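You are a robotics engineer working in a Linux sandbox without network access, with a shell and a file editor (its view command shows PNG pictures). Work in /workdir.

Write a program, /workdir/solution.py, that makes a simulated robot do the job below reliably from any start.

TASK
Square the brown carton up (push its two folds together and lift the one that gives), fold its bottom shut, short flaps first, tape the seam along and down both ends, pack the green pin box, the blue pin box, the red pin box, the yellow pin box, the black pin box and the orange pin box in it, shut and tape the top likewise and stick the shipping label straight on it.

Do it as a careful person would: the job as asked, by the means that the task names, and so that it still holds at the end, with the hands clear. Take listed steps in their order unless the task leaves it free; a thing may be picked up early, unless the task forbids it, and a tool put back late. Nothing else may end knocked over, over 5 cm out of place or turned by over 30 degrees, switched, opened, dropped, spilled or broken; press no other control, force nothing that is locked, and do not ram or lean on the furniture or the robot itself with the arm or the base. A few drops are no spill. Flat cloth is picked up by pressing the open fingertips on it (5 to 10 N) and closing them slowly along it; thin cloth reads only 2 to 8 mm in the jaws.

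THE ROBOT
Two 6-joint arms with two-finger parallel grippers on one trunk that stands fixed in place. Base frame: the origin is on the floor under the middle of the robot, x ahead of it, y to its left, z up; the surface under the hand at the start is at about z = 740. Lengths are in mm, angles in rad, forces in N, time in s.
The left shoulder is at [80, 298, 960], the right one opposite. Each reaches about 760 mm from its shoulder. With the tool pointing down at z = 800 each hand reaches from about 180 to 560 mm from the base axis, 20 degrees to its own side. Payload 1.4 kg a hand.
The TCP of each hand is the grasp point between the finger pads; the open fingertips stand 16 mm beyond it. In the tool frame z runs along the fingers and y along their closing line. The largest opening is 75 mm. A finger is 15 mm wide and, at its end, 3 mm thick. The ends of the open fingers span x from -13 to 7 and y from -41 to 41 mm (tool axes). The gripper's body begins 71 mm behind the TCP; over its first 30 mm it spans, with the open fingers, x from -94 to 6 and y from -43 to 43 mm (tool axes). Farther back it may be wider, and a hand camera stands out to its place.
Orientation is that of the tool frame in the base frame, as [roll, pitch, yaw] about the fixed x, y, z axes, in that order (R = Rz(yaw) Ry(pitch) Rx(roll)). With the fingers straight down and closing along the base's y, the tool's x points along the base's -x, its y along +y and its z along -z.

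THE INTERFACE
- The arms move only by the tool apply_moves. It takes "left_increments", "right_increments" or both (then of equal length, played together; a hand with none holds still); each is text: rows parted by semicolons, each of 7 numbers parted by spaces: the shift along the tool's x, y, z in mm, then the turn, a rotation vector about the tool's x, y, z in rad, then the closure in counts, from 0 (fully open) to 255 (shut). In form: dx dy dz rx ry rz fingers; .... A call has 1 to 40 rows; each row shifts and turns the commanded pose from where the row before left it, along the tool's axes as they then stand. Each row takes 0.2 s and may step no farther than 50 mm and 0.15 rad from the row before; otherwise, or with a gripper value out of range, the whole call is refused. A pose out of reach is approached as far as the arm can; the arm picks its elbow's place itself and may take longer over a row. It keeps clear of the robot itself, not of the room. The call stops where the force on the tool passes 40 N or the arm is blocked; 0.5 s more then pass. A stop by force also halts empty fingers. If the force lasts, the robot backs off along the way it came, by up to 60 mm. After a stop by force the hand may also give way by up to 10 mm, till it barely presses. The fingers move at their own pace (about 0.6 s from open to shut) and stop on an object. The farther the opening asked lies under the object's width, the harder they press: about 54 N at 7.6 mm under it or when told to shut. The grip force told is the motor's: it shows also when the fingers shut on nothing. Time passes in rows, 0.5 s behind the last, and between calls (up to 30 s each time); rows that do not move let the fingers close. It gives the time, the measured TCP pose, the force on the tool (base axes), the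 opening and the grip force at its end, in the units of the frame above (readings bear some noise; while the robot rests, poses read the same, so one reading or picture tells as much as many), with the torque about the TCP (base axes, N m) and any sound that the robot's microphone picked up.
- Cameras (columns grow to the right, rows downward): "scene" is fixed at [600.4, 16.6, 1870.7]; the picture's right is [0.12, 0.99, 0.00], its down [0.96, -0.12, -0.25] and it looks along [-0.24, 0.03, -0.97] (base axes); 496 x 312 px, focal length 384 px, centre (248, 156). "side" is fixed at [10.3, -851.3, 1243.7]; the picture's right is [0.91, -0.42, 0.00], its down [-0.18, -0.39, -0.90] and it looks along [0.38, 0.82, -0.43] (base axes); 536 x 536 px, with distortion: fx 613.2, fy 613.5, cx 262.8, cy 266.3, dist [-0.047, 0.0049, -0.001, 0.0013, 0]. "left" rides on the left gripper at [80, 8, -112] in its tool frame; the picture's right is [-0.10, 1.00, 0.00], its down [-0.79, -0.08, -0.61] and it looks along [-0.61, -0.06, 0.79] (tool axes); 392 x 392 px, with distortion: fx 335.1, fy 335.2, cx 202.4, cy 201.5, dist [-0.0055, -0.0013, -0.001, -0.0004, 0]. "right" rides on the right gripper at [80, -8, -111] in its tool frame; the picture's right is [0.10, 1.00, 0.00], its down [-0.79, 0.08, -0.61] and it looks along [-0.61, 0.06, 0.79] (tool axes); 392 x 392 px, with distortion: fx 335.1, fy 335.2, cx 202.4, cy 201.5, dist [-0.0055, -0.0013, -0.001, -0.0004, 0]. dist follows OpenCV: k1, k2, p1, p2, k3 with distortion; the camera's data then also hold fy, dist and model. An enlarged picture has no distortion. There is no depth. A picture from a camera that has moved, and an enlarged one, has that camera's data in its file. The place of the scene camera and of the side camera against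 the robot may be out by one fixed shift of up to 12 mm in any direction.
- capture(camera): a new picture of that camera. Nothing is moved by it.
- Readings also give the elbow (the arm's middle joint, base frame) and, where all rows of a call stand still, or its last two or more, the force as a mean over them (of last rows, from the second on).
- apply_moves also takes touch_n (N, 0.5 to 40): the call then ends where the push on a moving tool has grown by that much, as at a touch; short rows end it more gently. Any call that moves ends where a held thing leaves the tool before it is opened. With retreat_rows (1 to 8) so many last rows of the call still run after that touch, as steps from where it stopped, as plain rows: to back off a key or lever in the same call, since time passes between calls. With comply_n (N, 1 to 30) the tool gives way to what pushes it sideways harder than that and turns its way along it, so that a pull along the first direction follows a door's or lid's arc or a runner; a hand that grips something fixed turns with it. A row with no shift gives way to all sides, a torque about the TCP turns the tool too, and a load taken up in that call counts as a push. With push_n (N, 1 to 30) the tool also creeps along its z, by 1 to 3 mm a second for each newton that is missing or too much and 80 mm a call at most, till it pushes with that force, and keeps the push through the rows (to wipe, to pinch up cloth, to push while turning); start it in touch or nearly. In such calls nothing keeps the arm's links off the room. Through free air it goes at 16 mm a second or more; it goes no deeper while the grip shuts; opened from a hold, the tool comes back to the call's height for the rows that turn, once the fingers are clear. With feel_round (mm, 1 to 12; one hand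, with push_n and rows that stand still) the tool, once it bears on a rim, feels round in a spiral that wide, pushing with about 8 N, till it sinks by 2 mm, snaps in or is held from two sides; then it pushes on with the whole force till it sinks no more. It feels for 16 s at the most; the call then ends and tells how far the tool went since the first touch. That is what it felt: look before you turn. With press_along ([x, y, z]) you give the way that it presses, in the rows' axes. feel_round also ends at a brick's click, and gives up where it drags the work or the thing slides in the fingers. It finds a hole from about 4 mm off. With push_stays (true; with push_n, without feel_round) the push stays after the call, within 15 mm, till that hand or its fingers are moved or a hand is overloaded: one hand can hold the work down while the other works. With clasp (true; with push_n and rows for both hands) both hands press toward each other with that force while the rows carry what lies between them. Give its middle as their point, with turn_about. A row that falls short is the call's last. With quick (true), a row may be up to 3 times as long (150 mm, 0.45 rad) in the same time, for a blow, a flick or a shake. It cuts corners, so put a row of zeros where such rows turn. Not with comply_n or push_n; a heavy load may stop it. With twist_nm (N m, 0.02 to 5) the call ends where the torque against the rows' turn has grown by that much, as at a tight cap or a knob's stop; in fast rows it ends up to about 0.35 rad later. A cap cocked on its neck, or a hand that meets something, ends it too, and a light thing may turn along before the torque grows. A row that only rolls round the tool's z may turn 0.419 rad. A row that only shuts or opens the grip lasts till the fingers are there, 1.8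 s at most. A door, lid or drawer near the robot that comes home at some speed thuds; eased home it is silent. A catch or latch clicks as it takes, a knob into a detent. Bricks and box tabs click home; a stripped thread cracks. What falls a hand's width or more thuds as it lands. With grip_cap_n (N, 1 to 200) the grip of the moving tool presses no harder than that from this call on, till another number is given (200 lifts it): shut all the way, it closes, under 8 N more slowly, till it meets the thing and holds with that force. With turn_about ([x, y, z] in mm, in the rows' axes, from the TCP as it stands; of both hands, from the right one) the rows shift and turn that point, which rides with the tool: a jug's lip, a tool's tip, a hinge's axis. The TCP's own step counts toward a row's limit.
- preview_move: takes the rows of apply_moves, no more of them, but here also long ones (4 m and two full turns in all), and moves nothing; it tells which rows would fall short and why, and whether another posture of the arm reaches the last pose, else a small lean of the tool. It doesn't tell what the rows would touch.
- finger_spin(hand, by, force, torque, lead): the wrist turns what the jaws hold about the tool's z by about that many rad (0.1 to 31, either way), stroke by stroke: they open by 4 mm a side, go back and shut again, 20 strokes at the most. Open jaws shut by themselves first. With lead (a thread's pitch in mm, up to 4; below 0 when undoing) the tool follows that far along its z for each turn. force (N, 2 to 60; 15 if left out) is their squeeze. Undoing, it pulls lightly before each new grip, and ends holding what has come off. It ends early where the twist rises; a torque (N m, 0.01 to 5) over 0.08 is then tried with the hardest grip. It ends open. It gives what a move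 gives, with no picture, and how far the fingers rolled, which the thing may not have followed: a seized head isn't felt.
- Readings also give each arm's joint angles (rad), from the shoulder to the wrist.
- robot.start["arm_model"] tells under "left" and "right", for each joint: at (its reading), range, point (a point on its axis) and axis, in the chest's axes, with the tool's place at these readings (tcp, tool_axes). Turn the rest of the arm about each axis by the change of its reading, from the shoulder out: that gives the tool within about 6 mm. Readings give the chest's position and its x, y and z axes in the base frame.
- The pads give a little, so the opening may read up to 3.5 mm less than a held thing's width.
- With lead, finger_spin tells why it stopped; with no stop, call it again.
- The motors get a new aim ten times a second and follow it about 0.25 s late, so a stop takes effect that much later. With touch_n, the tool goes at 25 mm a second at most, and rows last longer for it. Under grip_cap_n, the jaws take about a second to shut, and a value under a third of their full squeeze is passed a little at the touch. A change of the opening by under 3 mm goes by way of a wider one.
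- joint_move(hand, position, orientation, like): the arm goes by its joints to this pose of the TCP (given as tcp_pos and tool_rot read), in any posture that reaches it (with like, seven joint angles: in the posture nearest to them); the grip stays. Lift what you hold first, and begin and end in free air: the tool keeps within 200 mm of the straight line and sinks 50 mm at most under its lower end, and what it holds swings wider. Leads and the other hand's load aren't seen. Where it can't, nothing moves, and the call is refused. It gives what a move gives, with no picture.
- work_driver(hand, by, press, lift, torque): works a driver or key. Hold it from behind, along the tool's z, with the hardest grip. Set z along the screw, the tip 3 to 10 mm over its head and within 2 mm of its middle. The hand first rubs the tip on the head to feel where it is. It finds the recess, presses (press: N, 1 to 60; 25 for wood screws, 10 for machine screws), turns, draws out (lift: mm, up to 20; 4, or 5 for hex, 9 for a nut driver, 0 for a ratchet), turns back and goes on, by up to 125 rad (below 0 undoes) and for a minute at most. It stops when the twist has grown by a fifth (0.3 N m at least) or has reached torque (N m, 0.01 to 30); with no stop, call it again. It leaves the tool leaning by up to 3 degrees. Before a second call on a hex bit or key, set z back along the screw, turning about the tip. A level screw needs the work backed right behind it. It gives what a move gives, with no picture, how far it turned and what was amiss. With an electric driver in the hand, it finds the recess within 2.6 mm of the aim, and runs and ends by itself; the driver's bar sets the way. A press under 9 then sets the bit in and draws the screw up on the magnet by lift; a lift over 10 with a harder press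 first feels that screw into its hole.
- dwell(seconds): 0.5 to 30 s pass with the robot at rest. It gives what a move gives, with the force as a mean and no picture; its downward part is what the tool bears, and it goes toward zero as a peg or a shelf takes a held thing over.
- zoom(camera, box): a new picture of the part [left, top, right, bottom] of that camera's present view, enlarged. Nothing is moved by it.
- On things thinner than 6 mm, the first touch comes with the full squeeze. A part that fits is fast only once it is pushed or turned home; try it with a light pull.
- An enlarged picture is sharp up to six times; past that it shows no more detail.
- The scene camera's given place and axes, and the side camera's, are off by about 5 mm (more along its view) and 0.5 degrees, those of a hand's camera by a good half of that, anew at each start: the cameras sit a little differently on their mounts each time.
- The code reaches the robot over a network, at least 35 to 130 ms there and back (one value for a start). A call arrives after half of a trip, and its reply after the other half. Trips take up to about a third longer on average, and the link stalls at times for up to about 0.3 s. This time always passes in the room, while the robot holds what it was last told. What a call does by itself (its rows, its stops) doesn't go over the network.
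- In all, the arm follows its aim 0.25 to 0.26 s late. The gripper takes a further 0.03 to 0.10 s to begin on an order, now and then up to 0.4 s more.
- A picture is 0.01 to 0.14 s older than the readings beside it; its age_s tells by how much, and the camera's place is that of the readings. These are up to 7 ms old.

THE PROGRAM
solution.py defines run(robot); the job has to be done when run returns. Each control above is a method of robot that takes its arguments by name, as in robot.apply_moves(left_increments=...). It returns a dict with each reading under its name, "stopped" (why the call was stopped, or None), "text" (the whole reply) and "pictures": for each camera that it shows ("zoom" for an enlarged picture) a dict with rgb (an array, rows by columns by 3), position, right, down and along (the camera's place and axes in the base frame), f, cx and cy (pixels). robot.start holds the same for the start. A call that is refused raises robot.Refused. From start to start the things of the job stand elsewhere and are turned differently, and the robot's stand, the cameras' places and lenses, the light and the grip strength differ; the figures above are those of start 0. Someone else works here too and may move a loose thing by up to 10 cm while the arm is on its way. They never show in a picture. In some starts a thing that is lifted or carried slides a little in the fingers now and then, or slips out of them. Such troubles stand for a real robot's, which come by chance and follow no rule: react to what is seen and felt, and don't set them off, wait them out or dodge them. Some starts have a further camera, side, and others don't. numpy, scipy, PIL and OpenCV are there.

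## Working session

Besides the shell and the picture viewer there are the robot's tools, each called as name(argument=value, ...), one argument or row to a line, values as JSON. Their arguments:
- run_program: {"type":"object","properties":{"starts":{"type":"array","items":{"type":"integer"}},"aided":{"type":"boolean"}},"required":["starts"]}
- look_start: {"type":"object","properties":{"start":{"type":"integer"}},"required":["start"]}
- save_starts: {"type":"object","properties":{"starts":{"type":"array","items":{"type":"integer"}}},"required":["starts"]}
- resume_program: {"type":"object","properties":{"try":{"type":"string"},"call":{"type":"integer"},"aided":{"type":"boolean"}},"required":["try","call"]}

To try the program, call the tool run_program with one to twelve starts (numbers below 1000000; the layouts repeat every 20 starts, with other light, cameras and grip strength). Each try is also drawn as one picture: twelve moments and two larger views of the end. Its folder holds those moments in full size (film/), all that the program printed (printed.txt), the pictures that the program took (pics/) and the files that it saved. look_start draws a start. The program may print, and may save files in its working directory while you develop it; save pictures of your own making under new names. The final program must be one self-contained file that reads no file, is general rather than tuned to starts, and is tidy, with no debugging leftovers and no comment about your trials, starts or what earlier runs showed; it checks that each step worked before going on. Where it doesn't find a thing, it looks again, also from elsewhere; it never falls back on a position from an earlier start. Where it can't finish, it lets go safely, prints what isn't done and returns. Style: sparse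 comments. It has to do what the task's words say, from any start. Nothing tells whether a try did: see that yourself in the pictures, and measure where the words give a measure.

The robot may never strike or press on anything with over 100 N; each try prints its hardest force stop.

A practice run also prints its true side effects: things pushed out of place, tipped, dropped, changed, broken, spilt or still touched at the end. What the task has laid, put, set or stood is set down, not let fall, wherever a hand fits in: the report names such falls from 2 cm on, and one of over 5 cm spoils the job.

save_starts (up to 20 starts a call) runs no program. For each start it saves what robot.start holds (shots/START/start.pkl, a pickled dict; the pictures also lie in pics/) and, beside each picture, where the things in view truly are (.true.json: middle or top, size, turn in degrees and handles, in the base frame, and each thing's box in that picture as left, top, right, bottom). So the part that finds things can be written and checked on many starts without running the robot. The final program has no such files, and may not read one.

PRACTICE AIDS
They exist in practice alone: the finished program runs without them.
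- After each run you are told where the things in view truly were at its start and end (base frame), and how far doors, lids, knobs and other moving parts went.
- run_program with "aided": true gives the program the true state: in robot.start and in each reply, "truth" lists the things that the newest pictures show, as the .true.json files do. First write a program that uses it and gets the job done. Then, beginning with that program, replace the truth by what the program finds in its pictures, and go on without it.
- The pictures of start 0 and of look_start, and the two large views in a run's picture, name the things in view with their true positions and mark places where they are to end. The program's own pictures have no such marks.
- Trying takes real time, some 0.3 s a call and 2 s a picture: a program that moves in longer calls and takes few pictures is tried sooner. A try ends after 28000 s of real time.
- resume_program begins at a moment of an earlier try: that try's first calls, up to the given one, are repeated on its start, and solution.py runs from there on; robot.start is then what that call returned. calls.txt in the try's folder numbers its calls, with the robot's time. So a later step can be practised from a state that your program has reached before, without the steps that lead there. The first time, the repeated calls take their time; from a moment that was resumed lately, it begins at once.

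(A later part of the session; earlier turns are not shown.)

run_program(
  starts=[73,62,68,72,77,78,76,70,66,80,89,95],
  aided=true,
)

```text
start 73: the program ran to its end; ended at 1187 s after 722 calls; force stops 0; side effects: none; picture: runs/063_start73/film.png
truly, at the start (base frame, mm): brown carton middle [358.0, 127.0, 742.0], turned -81.0 degrees; pin box middle [258.0, 306.0, 755.0], turned -110.0 degrees; brown carton inside top [317.0, 121.0, 823.0], turned -81.0 degrees; pin box middle [275.0, 438.0, 755.0], turned -63.0 degrees; pin box middle [352.0, 324.0, 755.0], turned -133.0 degrees; pin box middle [429.0, 436.0, 755.0], turned 61.0 degrees; pin box middle [471.0, 329.0, 755.0], turned -12.0 degrees; pin box middle [538.0, 463.0, 755.0], turned -144.0 degrees; shipping label middle [481.0, -416.0, 815.0], turned -112.0 degrees; brown carton back bottom flap middle [295.0, -45.0, 751.0], turned to 0.0 degrees (shut 90.0, open 0.0); brown carton back wall middle [383.0, -31.0, 751.0], turned to 178.0 degrees (shut 90.0, open 0.0); brown carton front bottom flap middle [270.0, 113.0, 742.0], turned to 0.0 degrees (shut 90.0, open 0.0); brown carton left bottom flap middle [270.0, 144.0, 748.0], turned to 0.0 degrees (shut 90.0, open 0.0); brown carton left wall middle [354.0, 157.0, 748.0], turned to 2.0 degrees (shut 90.0, open 0.0); brown carton back top flap middle [471.0, -17.0, 751.0], turned to 0.0 degrees (shut 90.0, open 0.0); brown carton front top flap middle [446.0, 141.0, 742.0], turned to 0.0 degrees (shut 90.0, open 0.0)
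truly, at the end (base frame, mm): brown carton middle [420.0, -46.0, 790.0], turned -88.0 degrees; pin box middle [376.0, -105.0, 762.0], turned 90.0 degrees; brown carton inside top [338.0, -49.0, 748.0], turned -88.0 degrees; pin box middle [365.0, -23.0, 761.0], turned 90.0 degrees; pin box middle [311.0, -120.0, 762.0], turned 91.0 degrees; pin box middle [304.0, -29.0, 761.0], turned -88.0 degrees; pin box middle [376.0, -63.0, 792.0], turned -89.0 degrees; pin box middle [305.0, -46.0, 790.0], turned 91.0 degrees; shipping label middle [297.0, -42.0, 840.0], turned 2.0 degrees; label feeder middle [505.0, -426.0, 777.0], turned -112.0 degrees
truly, parts that move: brown carton back bottom flap turns from 90 (shut) to 0 (open) degrees: 0 at the start, -12.4 to 90.5 on the way, 90 at the end; brown carton back wall turns from 90 (shut) to 0 (open) degrees: 178 at the start, 45 to 178 on the way, 89.2 at the end; brown carton front bottom flap turns from 90 (shut) to 0 (open) degrees: 0 at the start, -8.8 to 90.4 on the way, 90 at the end; brown carton left bottom flap turns from 90 (shut) to 0 (open) degrees: 0 at the start, 0 to 171.6 on the way, 89.7 at the end; brown carton left wall turns from 90 (shut) to 0 (open) degrees: 2 at the start, 2 to 135 on the way, 90.8 at the end; brown carton back top flap turns from 90 (shut) to 0 (open) degrees: 0 at the start, -1.4 to 90.3 on the way, 90 at the end; brown carton front top flap turns from 90 (shut) to 0 (open) degrees: 0 at the start, -1.8 to 90.3 on the way, 90 at the end; brown carton left top flap turns from 90 (shut) to 0 (open) degrees: 0 at the start, -1.4 to 90 on the way, 89.7 at the end

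start 62: the program ran to its end; ended at 1192 s after 705 calls; force stops 0; side effects: none; picture: runs/063_start62/film.png
truly, at the start (base frame, mm): brown carton middle [334.0, 56.0, 742.0], turned -86.0 degrees; pin box middle [253.0, 224.0, 755.0], turned -28.0 degrees; brown carton inside top [292.0, 53.0, 823.0], turned -86.0 degrees; pin box middle [357.0, 433.0, 755.0], turned -26.0 degrees; pin box middle [356.0, 272.0, 755.0], turned 175.0 degrees; pin box middle [234.0, 397.0, 755.0], turned 14.0 degrees; pin box middle [459.0, 280.0, 755.0], turned -33.0 degrees; pin box middle [470.0, 378.0, 755.0], turned 120.0 degrees; shipping label middle [402.0, -497.0, 815.0], turned -111.0 degrees; brown carton front bottom flap middle [245.0, 50.0, 742.0], turned to 0.0 degrees (shut 90.0, open 0.0); brown carton left bottom flap middle [247.0, 80.0, 748.0], turned to 0.0 degrees (shut 90.0, open 0.0); brown carton left wall middle [332.0, 86.0, 748.0], turned to 2.0 degrees (shut 90.0, open 0.0); brown carton back bottom flap middle [256.0, -110.0, 751.0], turned to 0.0 degrees (shut 90.0, open 0.0); brown carton back wall middle [344.0, -104.0, 751.0], turned to 178.0 degrees (shut 90.0, open 0.0); brown carton right bottom flap middle [262.0, -139.0, 745.0], turned to -0.0 degrees (shut 90.0, open 0.0); brown carton right wall middle [346.0, -134.0, 745.0], turned to 2.0 degrees (shut 90.0, open 0.0)
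truly, at the end (base frame, mm): brown carton middle [416.0, -40.0, 790.0], turned -87.0 degrees; pin box middle [372.0, -115.0, 762.0], turned -86.0 degrees; brown carton inside top [334.0, -44.0, 748.0], turned -87.0 degrees; pin box middle [366.0, -17.0, 762.0], turned -87.0 degrees; pin box middle [310.0, -114.0, 762.0], turned 93.0 degrees; pin box middle [303.0, -29.0, 761.0], turned -86.0 degrees; pin box middle [364.0, -42.0, 790.0], turned -86.0 degrees; pin box middle [308.0, -59.0, 792.0], turned 95.0 degrees; shipping label middle [298.0, -38.0, 840.0], turned 4.0 degrees; label feeder middle [426.0, -506.0, 777.0], turned -111.0 degrees; red tape gun middle [359.0, -329.0, 769.0], turned 2.0 degrees
truly, parts that move: brown carton front bottom flap turns from 90 (shut) to 0 (open) degrees: 0 at the start, -9 to 90.5 on the way, 90 at the end; brown carton left bottom flap turns from 90 (shut) to 0 (open) degrees: 0 at the start, 0 to 171.8 on the way, 89.7 at the end; brown carton left wall turns from 90 (shut) to 0 (open) degrees: 2 at the start, 2 to 100.8 on the way, 88.6 at the end; brown carton back bottom flap turns from 90 (shut) to 0 (open) degrees: 0 at the start, -16.9 to 90.5 on the way, 90 at the end; brown carton back wall turns from 90 (shut) to 0 (open) degrees: 178 at the start, 45 to 178 on the way, 91.4 at the end; brown carton right bottom flap turns from 90 (shut) to 0 (open) degrees: -0 at the start, -0 to 171.6 on the way, 89.7 at the end; brown carton right wall turns from 90 (shut) to 0 (open) degrees: 2 at the start, 2 to 135 on the way, 88.6 at the end; brown carton left top flap turns from 90 (shut) to 0 (open) degrees: 0 at the start, -1.2 to 90.7 on the way, 89.7 at the end

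start 68: the program ran to its end; ended at 1174 s after 718 calls; force stops 0; side effects: none; picture: runs/063_start68/film.png
truly, at the start (base frame, mm): brown carton middle [432.0, 64.0, 742.0], turned -84.0 degrees; pin box middle [439.0, 248.0, 755.0], turned -112.0 degrees; brown carton inside top [390.0, 60.0, 823.0], turned -84.0 degrees; pin box middle [300.0, 286.0, 755.0], turned 104.0 degrees; pin box middle [569.0, 325.0, 755.0], turned -63.0 degrees; pin box middle [329.0, 424.0, 755.0], turned 13.0 degrees; pin box middle [523.0, 459.0, 755.0], turned 85.0 degrees; pin box middle [602.0, 427.0, 755.0], turned -174.0 degrees; shipping label middle [448.0, -456.0, 815.0], turned -126.0 degrees; brown carton front bottom flap middle [343.0, 55.0, 742.0], turned to 0.0 degrees (shut 90.0, open 0.0); brown carton left bottom flap middle [344.0, 85.0, 748.0], turned to 0.0 degrees (shut 90.0, open 0.0); brown carton back bottom flap middle [359.0, -104.0, 751.0], turned to 0.0 degrees (shut 90.0, open 0.0); brown carton right bottom flap middle [366.0, -134.0, 745.0], turned to -0.0 degrees (shut 90.0, open 0.0); brown carton left wall middle [429.0, 94.0, 748.0], turned to 2.0 degrees (shut 90.0, open 0.0); brown carton back wall middle [448.0, -95.0, 751.0], turned to 178.0 degrees (shut 90.0, open 0.0); brown carton right wall middle [451.0, -125.0, 745.0], turned to 2.0 degrees (shut 90.0, open 0.0)
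truly, at the end (base frame, mm): brown carton middle [463.0, -42.0, 790.0], turned -89.0 degrees; pin box middle [352.0, -113.0, 762.0], turned 91.0 degrees; brown carton inside top [381.0, -44.0, 748.0], turned -89.0 degrees; pin box middle [415.0, -117.0, 762.0], turned 93.0 degrees; pin box middle [411.0, -24.0, 761.0], turned 92.0 degrees; pin box middle [350.0, -27.0, 761.0], turned -88.0 degrees; pin box middle [413.0, -60.0, 792.0], turned -87.0 degrees; pin box middle [353.0, -60.0, 792.0], turned 94.0 degrees; shipping label middle [339.0, -38.0, 841.0], turned 1.0 degrees; label feeder middle [469.0, -471.0, 777.0], turned -126.0 degrees; red tape gun middle [417.0, -306.0, 769.0], turned 2.0 degrees
truly, parts that move: brown carton front bottom flap turns from 90 (shut) to 0 (open) degrees: 0 at the start, -9.4 to 90.4 on the way, 90 at the end; brown carton left bottom flap turns from 90 (shut) to 0 (open) degrees: 0 at the start, 0 to 164.7 on the way, 89.7 at the end; brown carton back bottom flap turns from 90 (shut) to 0 (open) degrees: 0 at the start, -16.5 to 90.4 on the way, 90 at the end; brown carton right bottom flap turns from 90 (shut) to 0 (open) degrees: -0 at the start, -0 to 169.9 on the way, 89.7 at the end; brown carton left wall turns from 90 (shut) to 0 (open) degrees: 2 at the start, 2 to 100.6 on the way, 87.6 at the end; brown carton back wall turns from 90 (shut) to 0 (open) degrees: 178 at the start, 45 to 178 on the way, 92.4 at the end; brown carton right wall turns from 90 (shut) to 0 (open) degrees: 2 at the start, 2 to 135 on the way, 87.6 at the end; brown carton left top flap turns from 90 (shut) to 0 (open) degrees: 0 at the start, -1.3 to 90 on the way, 89.7 at the end

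start 72: the program ran to its end; ended at 740 s after 498 calls; force stops 0; side effects: none; picture: runs/063_start72/film.png
truly, at the start (base frame, mm): brown carton middle [329.0, 134.0, 742.0], turned -94.0 degrees; pin box middle [259.0, 349.0, 755.0], turned -42.0 degrees; brown carton inside top [287.0, 137.0, 823.0], turned -94.0 degrees; pin box middle [303.0, 535.0, 755.0], turned -102.0 degrees; pin box middle [368.0, 302.0, 755.0], turned -172.0 degrees; pin box middle [379.0, 430.0, 755.0], turned 80.0 degrees; pin box middle [482.0, 370.0, 755.0], turned -17.0 degrees; pin box middle [530.0, 520.0, 755.0], turned -52.0 degrees; shipping label middle [376.0, -434.0, 815.0], turned -70.0 degrees; brown carton back bottom flap middle [230.0, -20.0, 751.0], turned to 0.0 degrees (shut 90.0, open 0.0); brown carton back wall middle [319.0, -25.0, 751.0], turned to 178.0 degrees (shut 90.0, open 0.0); brown carton back top flap middle [407.0, -31.0, 751.0], turned to 0.0 degrees (shut 90.0, open 0.0); brown carton front bottom flap middle [240.0, 140.0, 742.0], turned to 0.0 degrees (shut 90.0, open 0.0); brown carton left bottom flap middle [246.0, 169.0, 748.0], turned to 0.0 degrees (shut 90.0, open 0.0); brown carton left wall middle [331.0, 164.0, 748.0], turned to 2.0 degrees (shut 90.0, open 0.0); brown carton front top flap middle [417.0, 129.0, 742.0], turned to 0.0 degrees (shut 90.0, open 0.0)
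truly, at the end (base frame, mm): brown carton middle [401.0, 13.0, 790.0], turned -52.0 degrees; pin box middle [301.0, 523.0, 785.0], turned 43.0 degrees; brown carton inside top [337.0, -38.0, 748.0], turned -52.0 degrees; pin box middle [303.0, 536.0, 755.0], turned -102.0 degrees; pin box middle [368.0, 302.0, 755.0], turned -172.0 degrees; pin box middle [379.0, 430.0, 755.0], turned 80.0 degrees; pin box middle [482.0, 370.0, 755.0], turned -17.0 degrees; pin box middle [530.0, 520.0, 755.0], turned -52.0 degrees; shipping label middle [376.0, -434.0, 815.0], turned -70.0 degrees; label feeder middle [401.0, -425.0, 777.0], turned -70.0 degrees; brown carton back top flap middle [277.0, -93.0, 879.0], turned to 1.1 degrees (shut 90.0, open 0.0)
truly, parts that move: brown carton back bottom flap turns from 90 (shut) to 0 (open) degrees: 0 at the start, -13.9 to 90.5 on the way, 90.1 at the end; brown carton back wall turns from 90 (shut) to 0 (open) degrees: 178 at the start, 45 to 178 on the way, 92.4 at the end; brown carton back top flap turns from 90 (shut) to 0 (open) degrees: 0 at the start, -0.1 to 1.6 on the way, 1.1 at the end; brown carton front bottom flap turns from 90 (shut) to 0 (open) degrees: 0 at the start, -6.3 to 90.4 on the way, 90.2 at the end; brown carton left bottom flap turns from 90 (shut) to 0 (open) degrees: 0 at the start, -0.3 to 170.7 on the way, 90.3 at the end; brown carton left wall turns from 90 (shut) to 0 (open) degrees: 2 at the start, 2 to 135 on the way, 87.6 at the end; brown carton front top flap turns from 90 (shut) to 0 (open) degrees: 0 at the start, -5 to 4.2 on the way, 1.4 at the end; brown carton left top flap turns from 90 (shut) to 0 (open) degrees: 0 at the start, 0 to 0.1 on the way, 0.1 at the end

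start 77: the program ran to its end; ended at 1081 s after 704 calls; force stops 0; side effects: none; picture: runs/063_start77/film.png
truly, at the start (base frame, mm): brown carton middle [475.0, 35.0, 742.0], turned -90.0 degrees; pin box middle [384.0, 397.0, 755.0], turned -110.0 degrees; brown carton inside top [433.0, 35.0, 823.0], turned -90.0 degrees; pin box middle [500.0, 363.0, 755.0], turned 173.0 degrees; pin box middle [514.0, 260.0, 755.0], turned -16.0 degrees; pin box middle [482.0, 434.0, 755.0], turned -168.0 degrees; pin box middle [636.0, 250.0, 755.0], turned 83.0 degrees; pin box middle [616.0, 351.0, 755.0], turned 25.0 degrees; shipping label middle [475.0, -495.0, 815.0], turned -90.0 degrees; brown carton front bottom flap middle [386.0, 35.0, 742.0], turned to 0.0 degrees (shut 90.0, open 0.0); brown carton left bottom flap middle [390.0, 65.0, 748.0], turned to 0.0 degrees (shut 90.0, open 0.0); brown carton back bottom flap middle [386.0, -125.0, 751.0], turned to 0.0 degrees (shut 90.0, open 0.0); brown carton right bottom flap middle [390.0, -155.0, 745.0], turned to -0.0 degrees (shut 90.0, open 0.0); brown carton left wall middle [475.0, 65.0, 748.0], turned to 2.0 degrees (shut 90.0, open 0.0); brown carton back wall middle [475.0, -125.0, 751.0], turned to 178.0 degrees (shut 90.0, open 0.0); brown carton right wall middle [475.0, -155.0, 745.0], turned to 2.0 degrees (shut 90.0, open 0.0)
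truly, at the end (base frame, mm): brown carton middle [510.0, -40.0, 790.0], turned -87.0 degrees; pin box middle [465.0, -106.0, 762.0], turned 91.0 degrees; brown carton inside top [428.0, -43.0, 748.0], turned -87.0 degrees; pin box middle [456.0, -27.0, 761.0], turned 92.0 degrees; pin box middle [403.0, -112.0, 762.0], turned -91.0 degrees; pin box middle [394.0, -27.0, 761.0], turned 93.0 degrees; pin box middle [460.0, -53.0, 792.0], turned 96.0 degrees; pin box middle [399.0, -53.0, 792.0], turned -85.0 degrees; shipping label middle [391.0, -35.0, 840.0], turned 3.0 degrees; label feeder middle [501.0, -495.0, 777.0], turned -90.0 degrees
truly, parts that move: brown carton front bottom flap turns from 90 (shut) to 0 (open) degrees: 0 at the start, -4.7 to 90.4 on the way, 90 at the end; brown carton left bottom flap turns from 90 (shut) to 0 (open) degrees: 0 at the start, 0 to 172 on the way, 89.7 at the end; brown carton back bottom flap turns from 90 (shut) to 0 (open) degrees: 0 at the start, -11.1 to 90.5 on the way, 90 at the end; brown carton right bottom flap turns from 90 (shut) to 0 (open) degrees: -0 at the start, -0 to 172 on the way, 89.7 at the end; brown carton left wall turns from 90 (shut) to 0 (open) degrees: 2 at the start, 2 to 101.6 on the way, 90.4 at the end; brown carton back wall turns from 90 (shut) to 0 (open) degrees: 178 at the start, 45 to 178 on the way, 89.6 at the end; brown carton right wall turns from 90 (shut) to 0 (open) degrees: 2 at the start, 2 to 135 on the way, 90.4 at the end; brown carton left top flap turns from 90 (shut) to 0 (open) degrees: 0 at the start, -1.4 to 90 on the way, 89.7 at the end

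start 78: the program ran to its end; ended at 1163 s after 744 calls; force stops 0; side effects: none; picture: runs/063_start78/film.png
truly, at the start (base frame, mm): brown carton middle [333.0, -3.0, 742.0], turned -82.0 degrees; pin box middle [403.0, 298.0, 755.0], turned 89.0 degrees; brown carton inside top [291.0, -9.0, 823.0], turned -82.0 degrees; pin box middle [321.0, 312.0, 755.0], turned 94.0 degrees; pin box middle [349.0, 166.0, 755.0], turned 89.0 degrees; pin box middle [650.0, 244.0, 755.0], turned -137.0 degrees; pin box middle [534.0, 224.0, 755.0], turned 160.0 degrees; pin box middle [504.0, 388.0, 755.0], turned 53.0 degrees; shipping label middle [374.0, -577.0, 815.0], turned -106.0 degrees; brown carton front bottom flap middle [245.0, -16.0, 742.0], turned to 0.0 degrees (shut 90.0, open 0.0); brown carton left bottom flap middle [245.0, 15.0, 748.0], turned to 0.0 degrees (shut 90.0, open 0.0); brown carton left wall middle [329.0, 27.0, 748.0], turned to 2.0 degrees (shut 90.0, open 0.0); brown carton back bottom flap middle [268.0, -174.0, 751.0], turned to 0.0 degrees (shut 90.0, open 0.0); brown carton back wall middle [356.0, -161.0, 751.0], turned to 178.0 degrees (shut 90.0, open 0.0); brown carton right bottom flap middle [277.0, -203.0, 745.0], turned to -0.0 degrees (shut 90.0, open 0.0); brown carton right wall middle [361.0, -191.0, 745.0], turned to 2.0 degrees (shut 90.0, open 0.0)
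truly, at the end (base frame, mm): brown carton middle [457.0, -35.0, 790.0], turned -88.0 degrees; pin box middle [410.0, -111.0, 762.0], turned 93.0 degrees; brown carton inside top [375.0, -38.0, 748.0], turned -88.0 degrees; pin box middle [407.0, -17.0, 761.0], turned 91.0 degrees; pin box middle [347.0, -108.0, 762.0], turned 92.0 degrees; pin box middle [343.0, -22.0, 761.0], turned 94.0 degrees; pin box middle [406.0, -37.0, 790.0], turned 93.0 degrees; pin box middle [344.0, -54.0, 792.0], turned -87.0 degrees; shipping label middle [336.0, -41.0, 840.0], turned 1.0 degrees; label feeder middle [399.0, -585.0, 777.0], turned -106.0 degrees; red tape gun middle [453.0, -403.0, 769.0], turned 10.0 degrees
truly, parts that move: brown carton front bottom flap turns from 90 (shut) to 0 (open) degrees: 0 at the start, -7.8 to 90.5 on the way, 90 at the end; brown carton left bottom flap turns from 90 (shut) to 0 (open) degrees: 0 at the start, 0 to 172 on the way, 89.7 at the end; brown carton left wall turns from 90 (shut) to 0 (open) degrees: 2 at the start, 2 to 98.9 on the way, 87.6 at the end; brown carton back bottom flap turns from 90 (shut) to 0 (open) degrees: 0 at the start, -23.3 to 90.4 on the way, 90 at the end; brown carton back wall turns from 90 (shut) to 0 (open) degrees: 178 at the start, 45 to 178 on the way, 92.4 at the end; brown carton right bottom flap turns from 90 (shut) to 0 (open) degrees: -0 at the start, -0 to 172 on the way, 89.7 at the end; brown carton right wall turns from 90 (shut) to 0 (open) degrees: 2 at the start, 2 to 135 on the way, 87.6 at the end; brown carton left top flap turns from 90 (shut) to 0 (open) degrees: 0 at the start, -1.4 to 91.7 on the way, 89.7 at the end

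start 76: the program ran to its end; ended at 1122 s after 711 calls; force stops 0; side effects: none; picture: runs/063_start76/film.png
truly, at the start (base frame, mm): brown carton middle [439.0, 57.0, 742.0], turned -100.0 degrees; pin box middle [323.0, 270.0, 755.0], turned 157.0 degrees; brown carton inside top [397.0, 65.0, 823.0], turned -100.0 degrees; pin box middle [353.0, 371.0, 755.0], turned 4.0 degrees; pin box middle [494.0, 281.0, 755.0], turned -87.0 degrees; pin box middle [464.0, 395.0, 755.0], turned -75.0 degrees; pin box middle [580.0, 313.0, 755.0], turned -66.0 degrees; pin box middle [566.0, 419.0, 755.0], turned 67.0 degrees; shipping label middle [511.0, -459.0, 815.0], turned -119.0 degrees; brown carton back bottom flap middle [324.0, -85.0, 751.0], turned to 0.0 degrees (shut 90.0, open 0.0); brown carton right bottom flap middle [323.0, -115.0, 745.0], turned to -0.0 degrees (shut 90.0, open 0.0); brown carton front bottom flap middle [351.0, 73.0, 742.0], turned to 0.0 degrees (shut 90.0, open 0.0); brown carton back wall middle [412.0, -100.0, 751.0], turned to 178.0 degrees (shut 90.0, open 0.0); brown carton left bottom flap middle [360.0, 102.0, 748.0], turned to 0.0 degrees (shut 90.0, open 0.0); brown carton left wall middle [444.0, 87.0, 748.0], turned to 2.0 degrees (shut 90.0, open 0.0); brown carton back top flap middle [499.0, -115.0, 751.0], turned to 0.0 degrees (shut 90.0, open 0.0)
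truly, at the end (base frame, mm): brown carton middle [446.0, -40.0, 790.0], turned -86.0 degrees; pin box middle [402.0, -110.0, 762.0], turned 96.0 degrees; brown carton inside top [365.0, -46.0, 748.0], turned -86.0 degrees; pin box middle [396.0, -24.0, 761.0], turned -85.0 degrees; pin box middle [339.0, -117.0, 762.0], turned 94.0 degrees; pin box middle [333.0, -28.0, 761.0], turned 94.0 degrees; pin box middle [397.0, -57.0, 792.0], turned -86.0 degrees; pin box middle [336.0, -69.0, 792.0], turned -86.0 degrees; shipping label middle [327.0, -42.0, 840.0], turned 4.0 degrees; label feeder middle [534.0, -472.0, 777.0], turned -119.0 degrees; red tape gun middle [427.0, -284.0, 769.0], turned 1.0 degrees
truly, parts that move: brown carton back bottom flap turns from 90 (shut) to 0 (open) degrees: 0 at the start, -13.1 to 90.5 on the way, 90 at the end; brown carton right bottom flap turns from 90 (shut) to 0 (open) degrees: -0 at the start, -0 to 172 on the way, 89.7 at the end; brown carton front bottom flap turns from 90 (shut) to 0 (open) degrees: 0 at the start, -9 to 90.5 on the way, 90 at the end; brown carton back wall turns from 90 (shut) to 0 (open) degrees: 178 at the start, 45 to 178 on the way, 92.4 at the end; brown carton left bottom flap turns from 90 (shut) to 0 (open) degrees: 0 at the start, 0 to 171.1 on the way, 89.7 at the end; brown carton left wall turns from 90 (shut) to 0 (open) degrees: 2 at the start, 2 to 135 on the way, 87.6 at the end; brown carton back top flap turns from 90 (shut) to 0 (open) degrees: 0 at the start, -1.4 to 90.3 on the way, 90 at the end; brown carton left top flap turns from 90 (shut) to 0 (open) degrees: 0 at the start, -1.5 to 90 on the way, 89.7 at the end

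start 70: the program ran to its end; ended at 1092 s after 704 calls; force stops 0; side effects: none; picture: runs/063_start70/film.png
truly, at the start (base frame, mm): pin box middle [309.0, 196.0, 755.0], turned -140.0 degrees; brown carton inside top [215.0, -90.0, 823.0], turned -91.0 degrees; pin box middle [227.0, 318.0, 755.0], turned -71.0 degrees; pin box middle [266.0, 92.0, 755.0], turned 180.0 degrees; pin box middle [320.0, 297.0, 755.0], turned -46.0 degrees; pin box middle [427.0, 37.0, 755.0], turned 91.0 degrees; pin box middle [519.0, 273.0, 755.0], turned 84.0 degrees; shipping label middle [354.0, -628.0, 815.0], turned -90.0 degrees; brown carton left top flap middle [342.0, -62.0, 748.0], turned to 0.0 degrees (shut 90.0, open 0.0); brown carton front top flap middle [346.0, -92.0, 742.0], turned to 0.0 degrees (shut 90.0, open 0.0); brown carton left wall middle [257.0, -60.0, 748.0], turned to 2.0 degrees (shut 90.0, open 0.0); brown carton left bottom flap middle [172.0, -59.0, 748.0], turned to 0.0 degrees (shut 90.0, open 0.0); carton leaflet middle [561.0, -98.0, 885.0], turned -91.0 degrees; brown carton back top flap middle [343.0, -252.0, 751.0], turned to 0.0 degrees (shut 90.0, open 0.0); brown carton back wall middle [254.0, -250.0, 751.0], turned to 178.0 degrees (shut 90.0, open 0.0); brown carton right top flap middle [339.0, -282.0, 745.0], turned to -0.0 degrees (shut 90.0, open 0.0)
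truly, at the end (base frame, mm): pin box middle [370.0, -107.0, 762.0], turned 94.0 degrees; brown carton inside top [335.0, -37.0, 748.0], turned -89.0 degrees; pin box middle [366.0, -14.0, 761.0], turned -88.0 degrees; pin box middle [305.0, -107.0, 762.0], turned 90.0 degrees; pin box middle [304.0, -23.0, 761.0], turned -89.0 degrees; pin box middle [370.0, -54.0, 792.0], turned -89.0 degrees; pin box middle [307.0, -57.0, 792.0], turned 92.0 degrees; shipping label middle [306.0, -37.0, 840.0], turned 1.0 degrees; label feeder middle [380.0, -628.0, 777.0], turned -89.0 degrees; red tape gun middle [389.0, -445.0, 769.0], turned -11.0 degrees
truly, parts that move: brown carton left top flap turns from 90 (shut) to 0 (open) degrees: 0 at the start, -1.3 to 90 on the way, 89.7 at the end; brown carton front top flap turns from 90 (shut) to 0 (open) degrees: 0 at the start, -2 to 90.3 on the way, 90 at the end; brown carton left wall turns from 90 (shut) to 0 (open) degrees: 2 at the start, 2 to 100.7 on the way, 87.6 at the end; brown carton left bottom flap turns from 90 (shut) to 0 (open) degrees: 0 at the start, 0 to 171.7 on the way, 89.7 at the end; brown carton back top flap turns from 90 (shut) to 0 (open) degrees: 0 at the start, -1.4 to 90.3 on the way, 90 at the end; brown carton back wall turns from 90 (shut) to 0 (open) degrees: 178 at the start, 45 to 178 on the way, 92.4 at the end; brown carton right top flap turns from 90 (shut) to 0 (open) degrees: -0 at the start, -1.3 to 90 on the way, 89.7 at the end; brown carton right bottom flap turns from 90 (shut) to 0 (open) degrees: -0 at the start, -0 to 172 on the way, 89.7 at the end

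start 66: the program ran to its end; ended at 1098 s after 693 calls; force stops 0; side effects: none; picture: runs/063_start66/film.png
truly, at the start (base frame, mm): brown carton middle [339.0, -93.0, 742.0], turned -90.0 degrees; pin box middle [318.0, 136.0, 755.0], turned 20.0 degrees; brown carton inside top [297.0, -93.0, 823.0], turned -90.0 degrees; pin box middle [225.0, 219.0, 755.0], turned -111.0 degrees; pin box middle [310.0, 316.0, 755.0], turned -179.0 degrees; pin box middle [521.0, 259.0, 755.0], turned 89.0 degrees; pin box middle [467.0, 134.0, 755.0], turned -159.0 degrees; pin box middle [334.0, 217.0, 755.0], turned 4.0 degrees; shipping label middle [307.0, -613.0, 815.0], turned -69.0 degrees; brown carton left bottom flap middle [255.0, -63.0, 748.0], turned to 0.0 degrees (shut 90.0, open 0.0); brown carton front bottom flap middle [251.0, -93.0, 742.0], turned to 0.0 degrees (shut 90.0, open 0.0); brown carton left wall middle [340.0, -63.0, 748.0], turned to 2.0 degrees (shut 90.0, open 0.0); brown carton left top flap middle [424.0, -64.0, 748.0], turned to 0.0 degrees (shut 90.0, open 0.0); brown carton front top flap middle [428.0, -94.0, 742.0], turned to 0.0 degrees (shut 90.0, open 0.0); brown carton back bottom flap middle [250.0, -253.0, 751.0], turned to 0.0 degrees (shut 90.0, open 0.0); brown carton back wall middle [338.0, -253.0, 751.0], turned to 178.0 degrees (shut 90.0, open 0.0)
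truly, at the end (base frame, mm): brown carton middle [418.0, -46.0, 790.0], turned -90.0 degrees; pin box middle [367.0, -114.0, 762.0], turned -90.0 degrees; brown carton inside top [336.0, -45.0, 748.0], turned -90.0 degrees; pin box middle [364.0, -28.0, 761.0], turned 91.0 degrees; pin box middle [305.0, -113.0, 762.0], turned 88.0 degrees; pin box middle [305.0, -25.0, 761.0], turned 90.0 degrees; pin box middle [369.0, -60.0, 792.0], turned 91.0 degrees; pin box middle [309.0, -59.0, 792.0], turned -89.0 degrees; shipping label middle [303.0, -43.0, 841.0], turned 1.0 degrees; label feeder middle [331.0, -604.0, 777.0], turned -69.0 degrees; red tape gun middle [360.0, -434.0, 769.0], turned 2.0 degrees
truly, parts that move: brown carton left bottom flap turns from 90 (shut) to 0 (open) degrees: 0 at the start, 0 to 170.4 on the way, 89.7 at the end; brown carton front bottom flap turns from 90 (shut) to 0 (open) degrees: 0 at the start, -7.9 to 90.4 on the way, 90 at the end; brown carton left wall turns from 90 (shut) to 0 (open) degrees: 2 at the start, 2 to 99.2 on the way, 88.4 at the end; brown carton left top flap turns from 90 (shut) to 0 (open) degrees: 0 at the start, -1.5 to 91 on the way, 89.7 at the end; brown carton front top flap turns from 90 (shut) to 0 (open) degrees: 0 at the start, -1.4 to 90.3 on the way, 90 at the end; brown carton back bottom flap turns from 90 (shut) to 0 (open) degrees: 0 at the start, -18.5 to 90.4 on the way, 90 at the end; brown carton back wall turns from 90 (shut) to 0 (open) degrees: 178 at the start, 45 to 178 on the way, 91.7 at the end; brown carton right bottom flap turns from 90 (shut) to 0 (open) degrees: -0 at the start, -0 to 169.3 on the way, 89.7 at the end

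start 80: the program ran to its end; ended at 1084 s after 679 calls; force stops 0; side effects: none; picture: runs/063_start80/film.png
truly, at the start (base frame, mm): brown carton middle [435.0, 86.0, 742.0], turned -84.0 degrees; pin box middle [315.0, 317.0, 755.0], turned -93.0 degrees; brown carton inside top [393.0, 82.0, 823.0], turned -84.0 degrees; pin box middle [355.0, 459.0, 755.0], turned -163.0 degrees; pin box middle [396.0, 262.0, 755.0], turned -49.0 degrees; pin box middle [507.0, 438.0, 755.0], turned -114.0 degrees; pin box middle [525.0, 305.0, 755.0], turned -119.0 degrees; pin box middle [601.0, 437.0, 755.0], turned -71.0 degrees; shipping label middle [326.0, -472.0, 815.0], turned -85.0 degrees; brown carton back bottom flap middle [362.0, -81.0, 751.0], turned to 0.0 degrees (shut 90.0, open 0.0); brown carton front bottom flap middle [347.0, 78.0, 742.0], turned to 0.0 degrees (shut 90.0, open 0.0); brown carton left bottom flap middle [347.0, 108.0, 748.0], turned to 0.0 degrees (shut 90.0, open 0.0); brown carton right bottom flap middle [369.0, -111.0, 745.0], turned to -0.0 degrees (shut 90.0, open 0.0); brown carton back wall middle [451.0, -73.0, 751.0], turned to 178.0 degrees (shut 90.0, open 0.0); brown carton left wall middle [432.0, 116.0, 748.0], turned to 2.0 degrees (shut 90.0, open 0.0); brown carton back top flap middle [539.0, -64.0, 751.0], turned to 0.0 degrees (shut 90.0, open 0.0)
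truly, at the end (base frame, mm): brown carton middle [454.0, -40.0, 790.0], turned -88.0 degrees; pin box middle [409.0, -109.0, 762.0], turned 92.0 degrees; brown carton inside top [373.0, -43.0, 748.0], turned -88.0 degrees; pin box middle [400.0, -17.0, 761.0], turned 89.0 degrees; pin box middle [349.0, -110.0, 762.0], turned -89.0 degrees; pin box middle [337.0, -18.0, 762.0], turned 92.0 degrees; pin box middle [406.0, -53.0, 792.0], turned 96.0 degrees; pin box middle [343.0, -53.0, 792.0], turned 96.0 degrees; shipping label middle [341.0, -37.0, 840.0], turned 1.0 degrees; label feeder middle [352.0, -469.0, 777.0], turned -85.0 degrees
truly, parts that move: brown carton back bottom flap turns from 90 (shut) to 0 (open) degrees: 0 at the start, -15.4 to 90.4 on the way, 90 at the end; brown carton front bottom flap turns from 90 (shut) to 0 (open) degrees: 0 at the start, -9.1 to 90.4 on the way, 90 at the end; brown carton left bottom flap turns from 90 (shut) to 0 (open) degrees: 0 at the start, 0 to 171.2 on the way, 89.7 at the end; brown carton right bottom flap turns from 90 (shut) to 0 (open) degrees: -0 at the start, -0 to 163.4 on the way, 89.7 at the end; brown carton back wall turns from 90 (shut) to 0 (open) degrees: 178 at the start, 45 to 178 on the way, 89.2 at the end; brown carton left wall turns from 90 (shut) to 0 (open) degrees: 2 at the start, 2 to 135 on the way, 90.8 at the end; brown carton back top flap turns from 90 (shut) to 0 (open) degrees: 0 at the start, -1.3 to 90.3 on the way, 90.2 at the end; brown carton left top flap turns from 90 (shut) to 0 (open) degrees: 0 at the start, -1.3 to 90 on the way, 89.9 at the end

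start 89: the program ran to its end; ended at 723 s after 422 calls; force stops 1, the hardest at 40 N; side effects: pk carton left bottom is still touched; pk carton back bottom is still touched; picture: runs/063_start89/film.png
truly, at the start (base frame, mm): brown carton middle [302.0, 130.0, 742.0], turned -90.0 degrees; pin box middle [315.0, 465.0, 755.0], turned -4.0 degrees; brown carton inside top [260.0, 130.0, 823.0], turned -90.0 degrees; pin box middle [385.0, 287.0, 755.0], turned 0.0 degrees; pin box middle [436.0, 457.0, 755.0], turned 110.0 degrees; pin box middle [298.0, 385.0, 755.0], turned 14.0 degrees; pin box middle [250.0, 300.0, 755.0], turned -20.0 degrees; pin box middle [521.0, 387.0, 755.0], turned -75.0 degrees; shipping label middle [246.0, -429.0, 815.0], turned -80.0 degrees; brown carton back wall middle [301.0, -30.0, 751.0], turned to 178.0 degrees (shut 90.0, open 0.0); brown carton back bottom flap middle [212.0, -29.0, 751.0], turned to 0.0 degrees (shut 90.0, open 0.0); brown carton right wall middle [301.0, -60.0, 745.0], turned to 2.0 degrees (shut 90.0, open 0.0); brown carton right bottom flap middle [216.0, -59.0, 745.0], turned to -0.0 degrees (shut 90.0, open 0.0); brown carton back top flap middle [390.0, -30.0, 751.0], turned to 0.0 degrees (shut 90.0, open 0.0); brown carton front bottom flap middle [213.0, 131.0, 742.0], turned to 0.0 degrees (shut 90.0, open 0.0); brown carton left wall middle [302.0, 160.0, 748.0], turned to 2.0 degrees (shut 90.0, open 0.0)
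truly, at the end (base frame, mm): brown carton middle [273.0, -194.0, 869.0], turned -62.0 degrees; pin box middle [315.0, 465.0, 755.0], turned -4.0 degrees; brown carton inside top [344.0, -156.0, 911.0], turned -62.0 degrees; pin box middle [385.0, 287.0, 755.0], turned 0.0 degrees; pin box middle [436.0, 457.0, 755.0], turned 110.0 degrees; pin box middle [298.0, 385.0, 755.0], turned 14.0 degrees; pin box middle [250.0, 300.0, 755.0], turned -20.0 degrees; pin box middle [521.0, 387.0, 755.0], turned -75.0 degrees; shipping label middle [246.0, -429.0, 815.0], turned -80.0 degrees; brown carton left bottom flap middle [308.0, -90.0, 890.0], turned to 125.4 degrees (shut 90.0, open 0.0); brown carton left wall middle [293.0, -60.0, 869.0], turned to 87.6 degrees (shut 90.0, open 0.0); brown carton front bottom flap middle [272.0, -195.0, 958.0], turned to -1.2 degrees (shut 90.0, open 0.0); brown carton back bottom flap middle [391.0, -138.0, 942.0], turned to 51.9 degrees (shut 90.0, open 0.0); brown carton left top flap middle [293.0, -60.0, 784.0], turned to 0.0 degrees (shut 90.0, open 0.0); brown carton back wall middle [420.0, -122.0, 869.0], turned to 92.4 degrees (shut 90.0, open 0.0); brown carton front top flap middle [270.0, -196.0, 780.0], turned to -4.8 degrees (shut 90.0, open 0.0)
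truly, parts that move: brown carton back wall turns from 90 (shut) to 0 (open) degrees: 178 at the start, 45 to 178 on the way, 92.4 at the end; brown carton back bottom flap turns from 90 (shut) to 0 (open) degrees: 0 at the start, -18.7 to 90.6 on the way, 51.9 at the end; brown carton right wall turns from 90 (shut) to 0 (open) degrees: 2 at the start, 2 to 135 on the way, 87.8 at the end; brown carton right bottom flap turns from 90 (shut) to 0 (open) degrees: -0 at the start, -0 to 171.3 on the way, 96.2 at the end; brown carton back top flap turns from 90 (shut) to 0 (open) degrees: 0 at the start, 0 to 0.4 on the way, 0.4 at the end; brown carton front bottom flap turns from 90 (shut) to 0 (open) degrees: 0 at the start, -13.6 to 0.6 on the way, -1.2 at the end; brown carton left wall turns from 90 (shut) to 0 (open) degrees: 2 at the start, 2 to 100.5 on the way, 87.6 at the end; brown carton left bottom flap turns from 90 (shut) to 0 (open) degrees: 0 at the start, 0 to 172 on the way, 125.4 at the end

start 95: the program ran to its end; ended at 1142 s after 699 calls; force stops 0; side effects: none; picture: runs/063_start95/film.png
truly, at the start (base frame, mm): brown carton middle [321.0, -110.0, 742.0], turned -84.0 degrees; pin box middle [270.0, 356.0, 755.0], turned -1.0 degrees; brown carton inside top [279.0, -114.0, 823.0], turned -84.0 degrees; pin box middle [215.0, 266.0, 755.0], turned 0.0 degrees; pin box middle [366.0, 126.0, 755.0], turned -8.0 degrees; pin box middle [257.0, 178.0, 755.0], turned -174.0 degrees; pin box middle [545.0, 169.0, 755.0], turned 96.0 degrees; pin box middle [399.0, 295.0, 755.0], turned 83.0 degrees; shipping label middle [383.0, -643.0, 815.0], turned -77.0 degrees; brown carton left bottom flap middle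 [233.0, -89.0, 748.0], turned to 0.0 degrees (shut 90.0, open 0.0); brown carton left wall middle [318.0, -80.0, 748.0], turned to 2.0 degrees (shut 90.0, open 0.0); brown carton front bottom flap middle [233.0, -120.0, 742.0], turned to 0.0 degrees (shut 90.0, open 0.0); brown carton left top flap middle [402.0, -70.0, 748.0], turned to 0.0 degrees (shut 90.0, open 0.0); brown carton front top flap middle [409.0, -100.0, 742.0], turned to 0.0 degrees (shut 90.0, open 0.0); brown carton back bottom flap middle [250.0, -278.0, 751.0], turned to 0.0 degrees (shut 90.0, open 0.0); brown carton back wall middle [339.0, -269.0, 751.0], turned to 178.0 degrees (shut 90.0, open 0.0)
truly, at the end (base frame, mm): brown carton middle [421.0, -37.0, 790.0], turned -88.0 degrees; pin box middle [373.0, -104.0, 762.0], turned -88.0 degrees; brown carton inside top [340.0, -39.0, 748.0], turned -88.0 degrees; pin box middle [371.0, -17.0, 761.0], turned -89.0 degrees; pin box middle [312.0, -109.0, 762.0], turned -90.0 degrees; pin box middle [307.0, -23.0, 761.0], turned 93.0 degrees; pin box middle [371.0, -52.0, 792.0], turned 93.0 degrees; pin box middle [307.0, -54.0, 792.0], turned 93.0 degrees; shipping label middle [309.0, -34.0, 840.0], turned 2.0 degrees; red tape gun middle [408.0, -477.0, 769.0], turned 3.0 degrees; label feeder middle [408.0, -637.0, 777.0], turned -77.0 degrees
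truly, parts that move: brown carton left bottom flap turns from 90 (shut) to 0 (open) degrees: 0 at the start, 0 to 171.4 on the way, 89.7 at the end; brown carton left wall turns from 90 (shut) to 0 (open) degrees: 2 at the start, 2 to 135 on the way, 88.2 at the end; brown carton front bottom flap turns from 90 (shut) to 0 (open) degrees: 0 at the start, -9 to 90.4 on the way, 90 at the end; brown carton left top flap turns from 90 (shut) to 0 (open) degrees: 0 at the start, -1.2 to 90.5 on the way, 89.7 at the end; brown carton front top flap turns from 90 (shut) to 0 (open) degrees: 0 at the start, -2.4 to 90.3 on the way, 90 at the end; brown carton back bottom flap turns from 90 (shut) to 0 (open) degrees: 0 at the start, -27 to 90.4 on the way, 90 at the end; brown carton back wall turns from 90 (shut) to 0 (open) degrees: 178 at the start, 45 to 178 on the way, 91.8 at the end; door lever turns from 0 (shut) to 40 (open) degrees: -0 at the start, -0 to -0 on the way, -0 at the end
```

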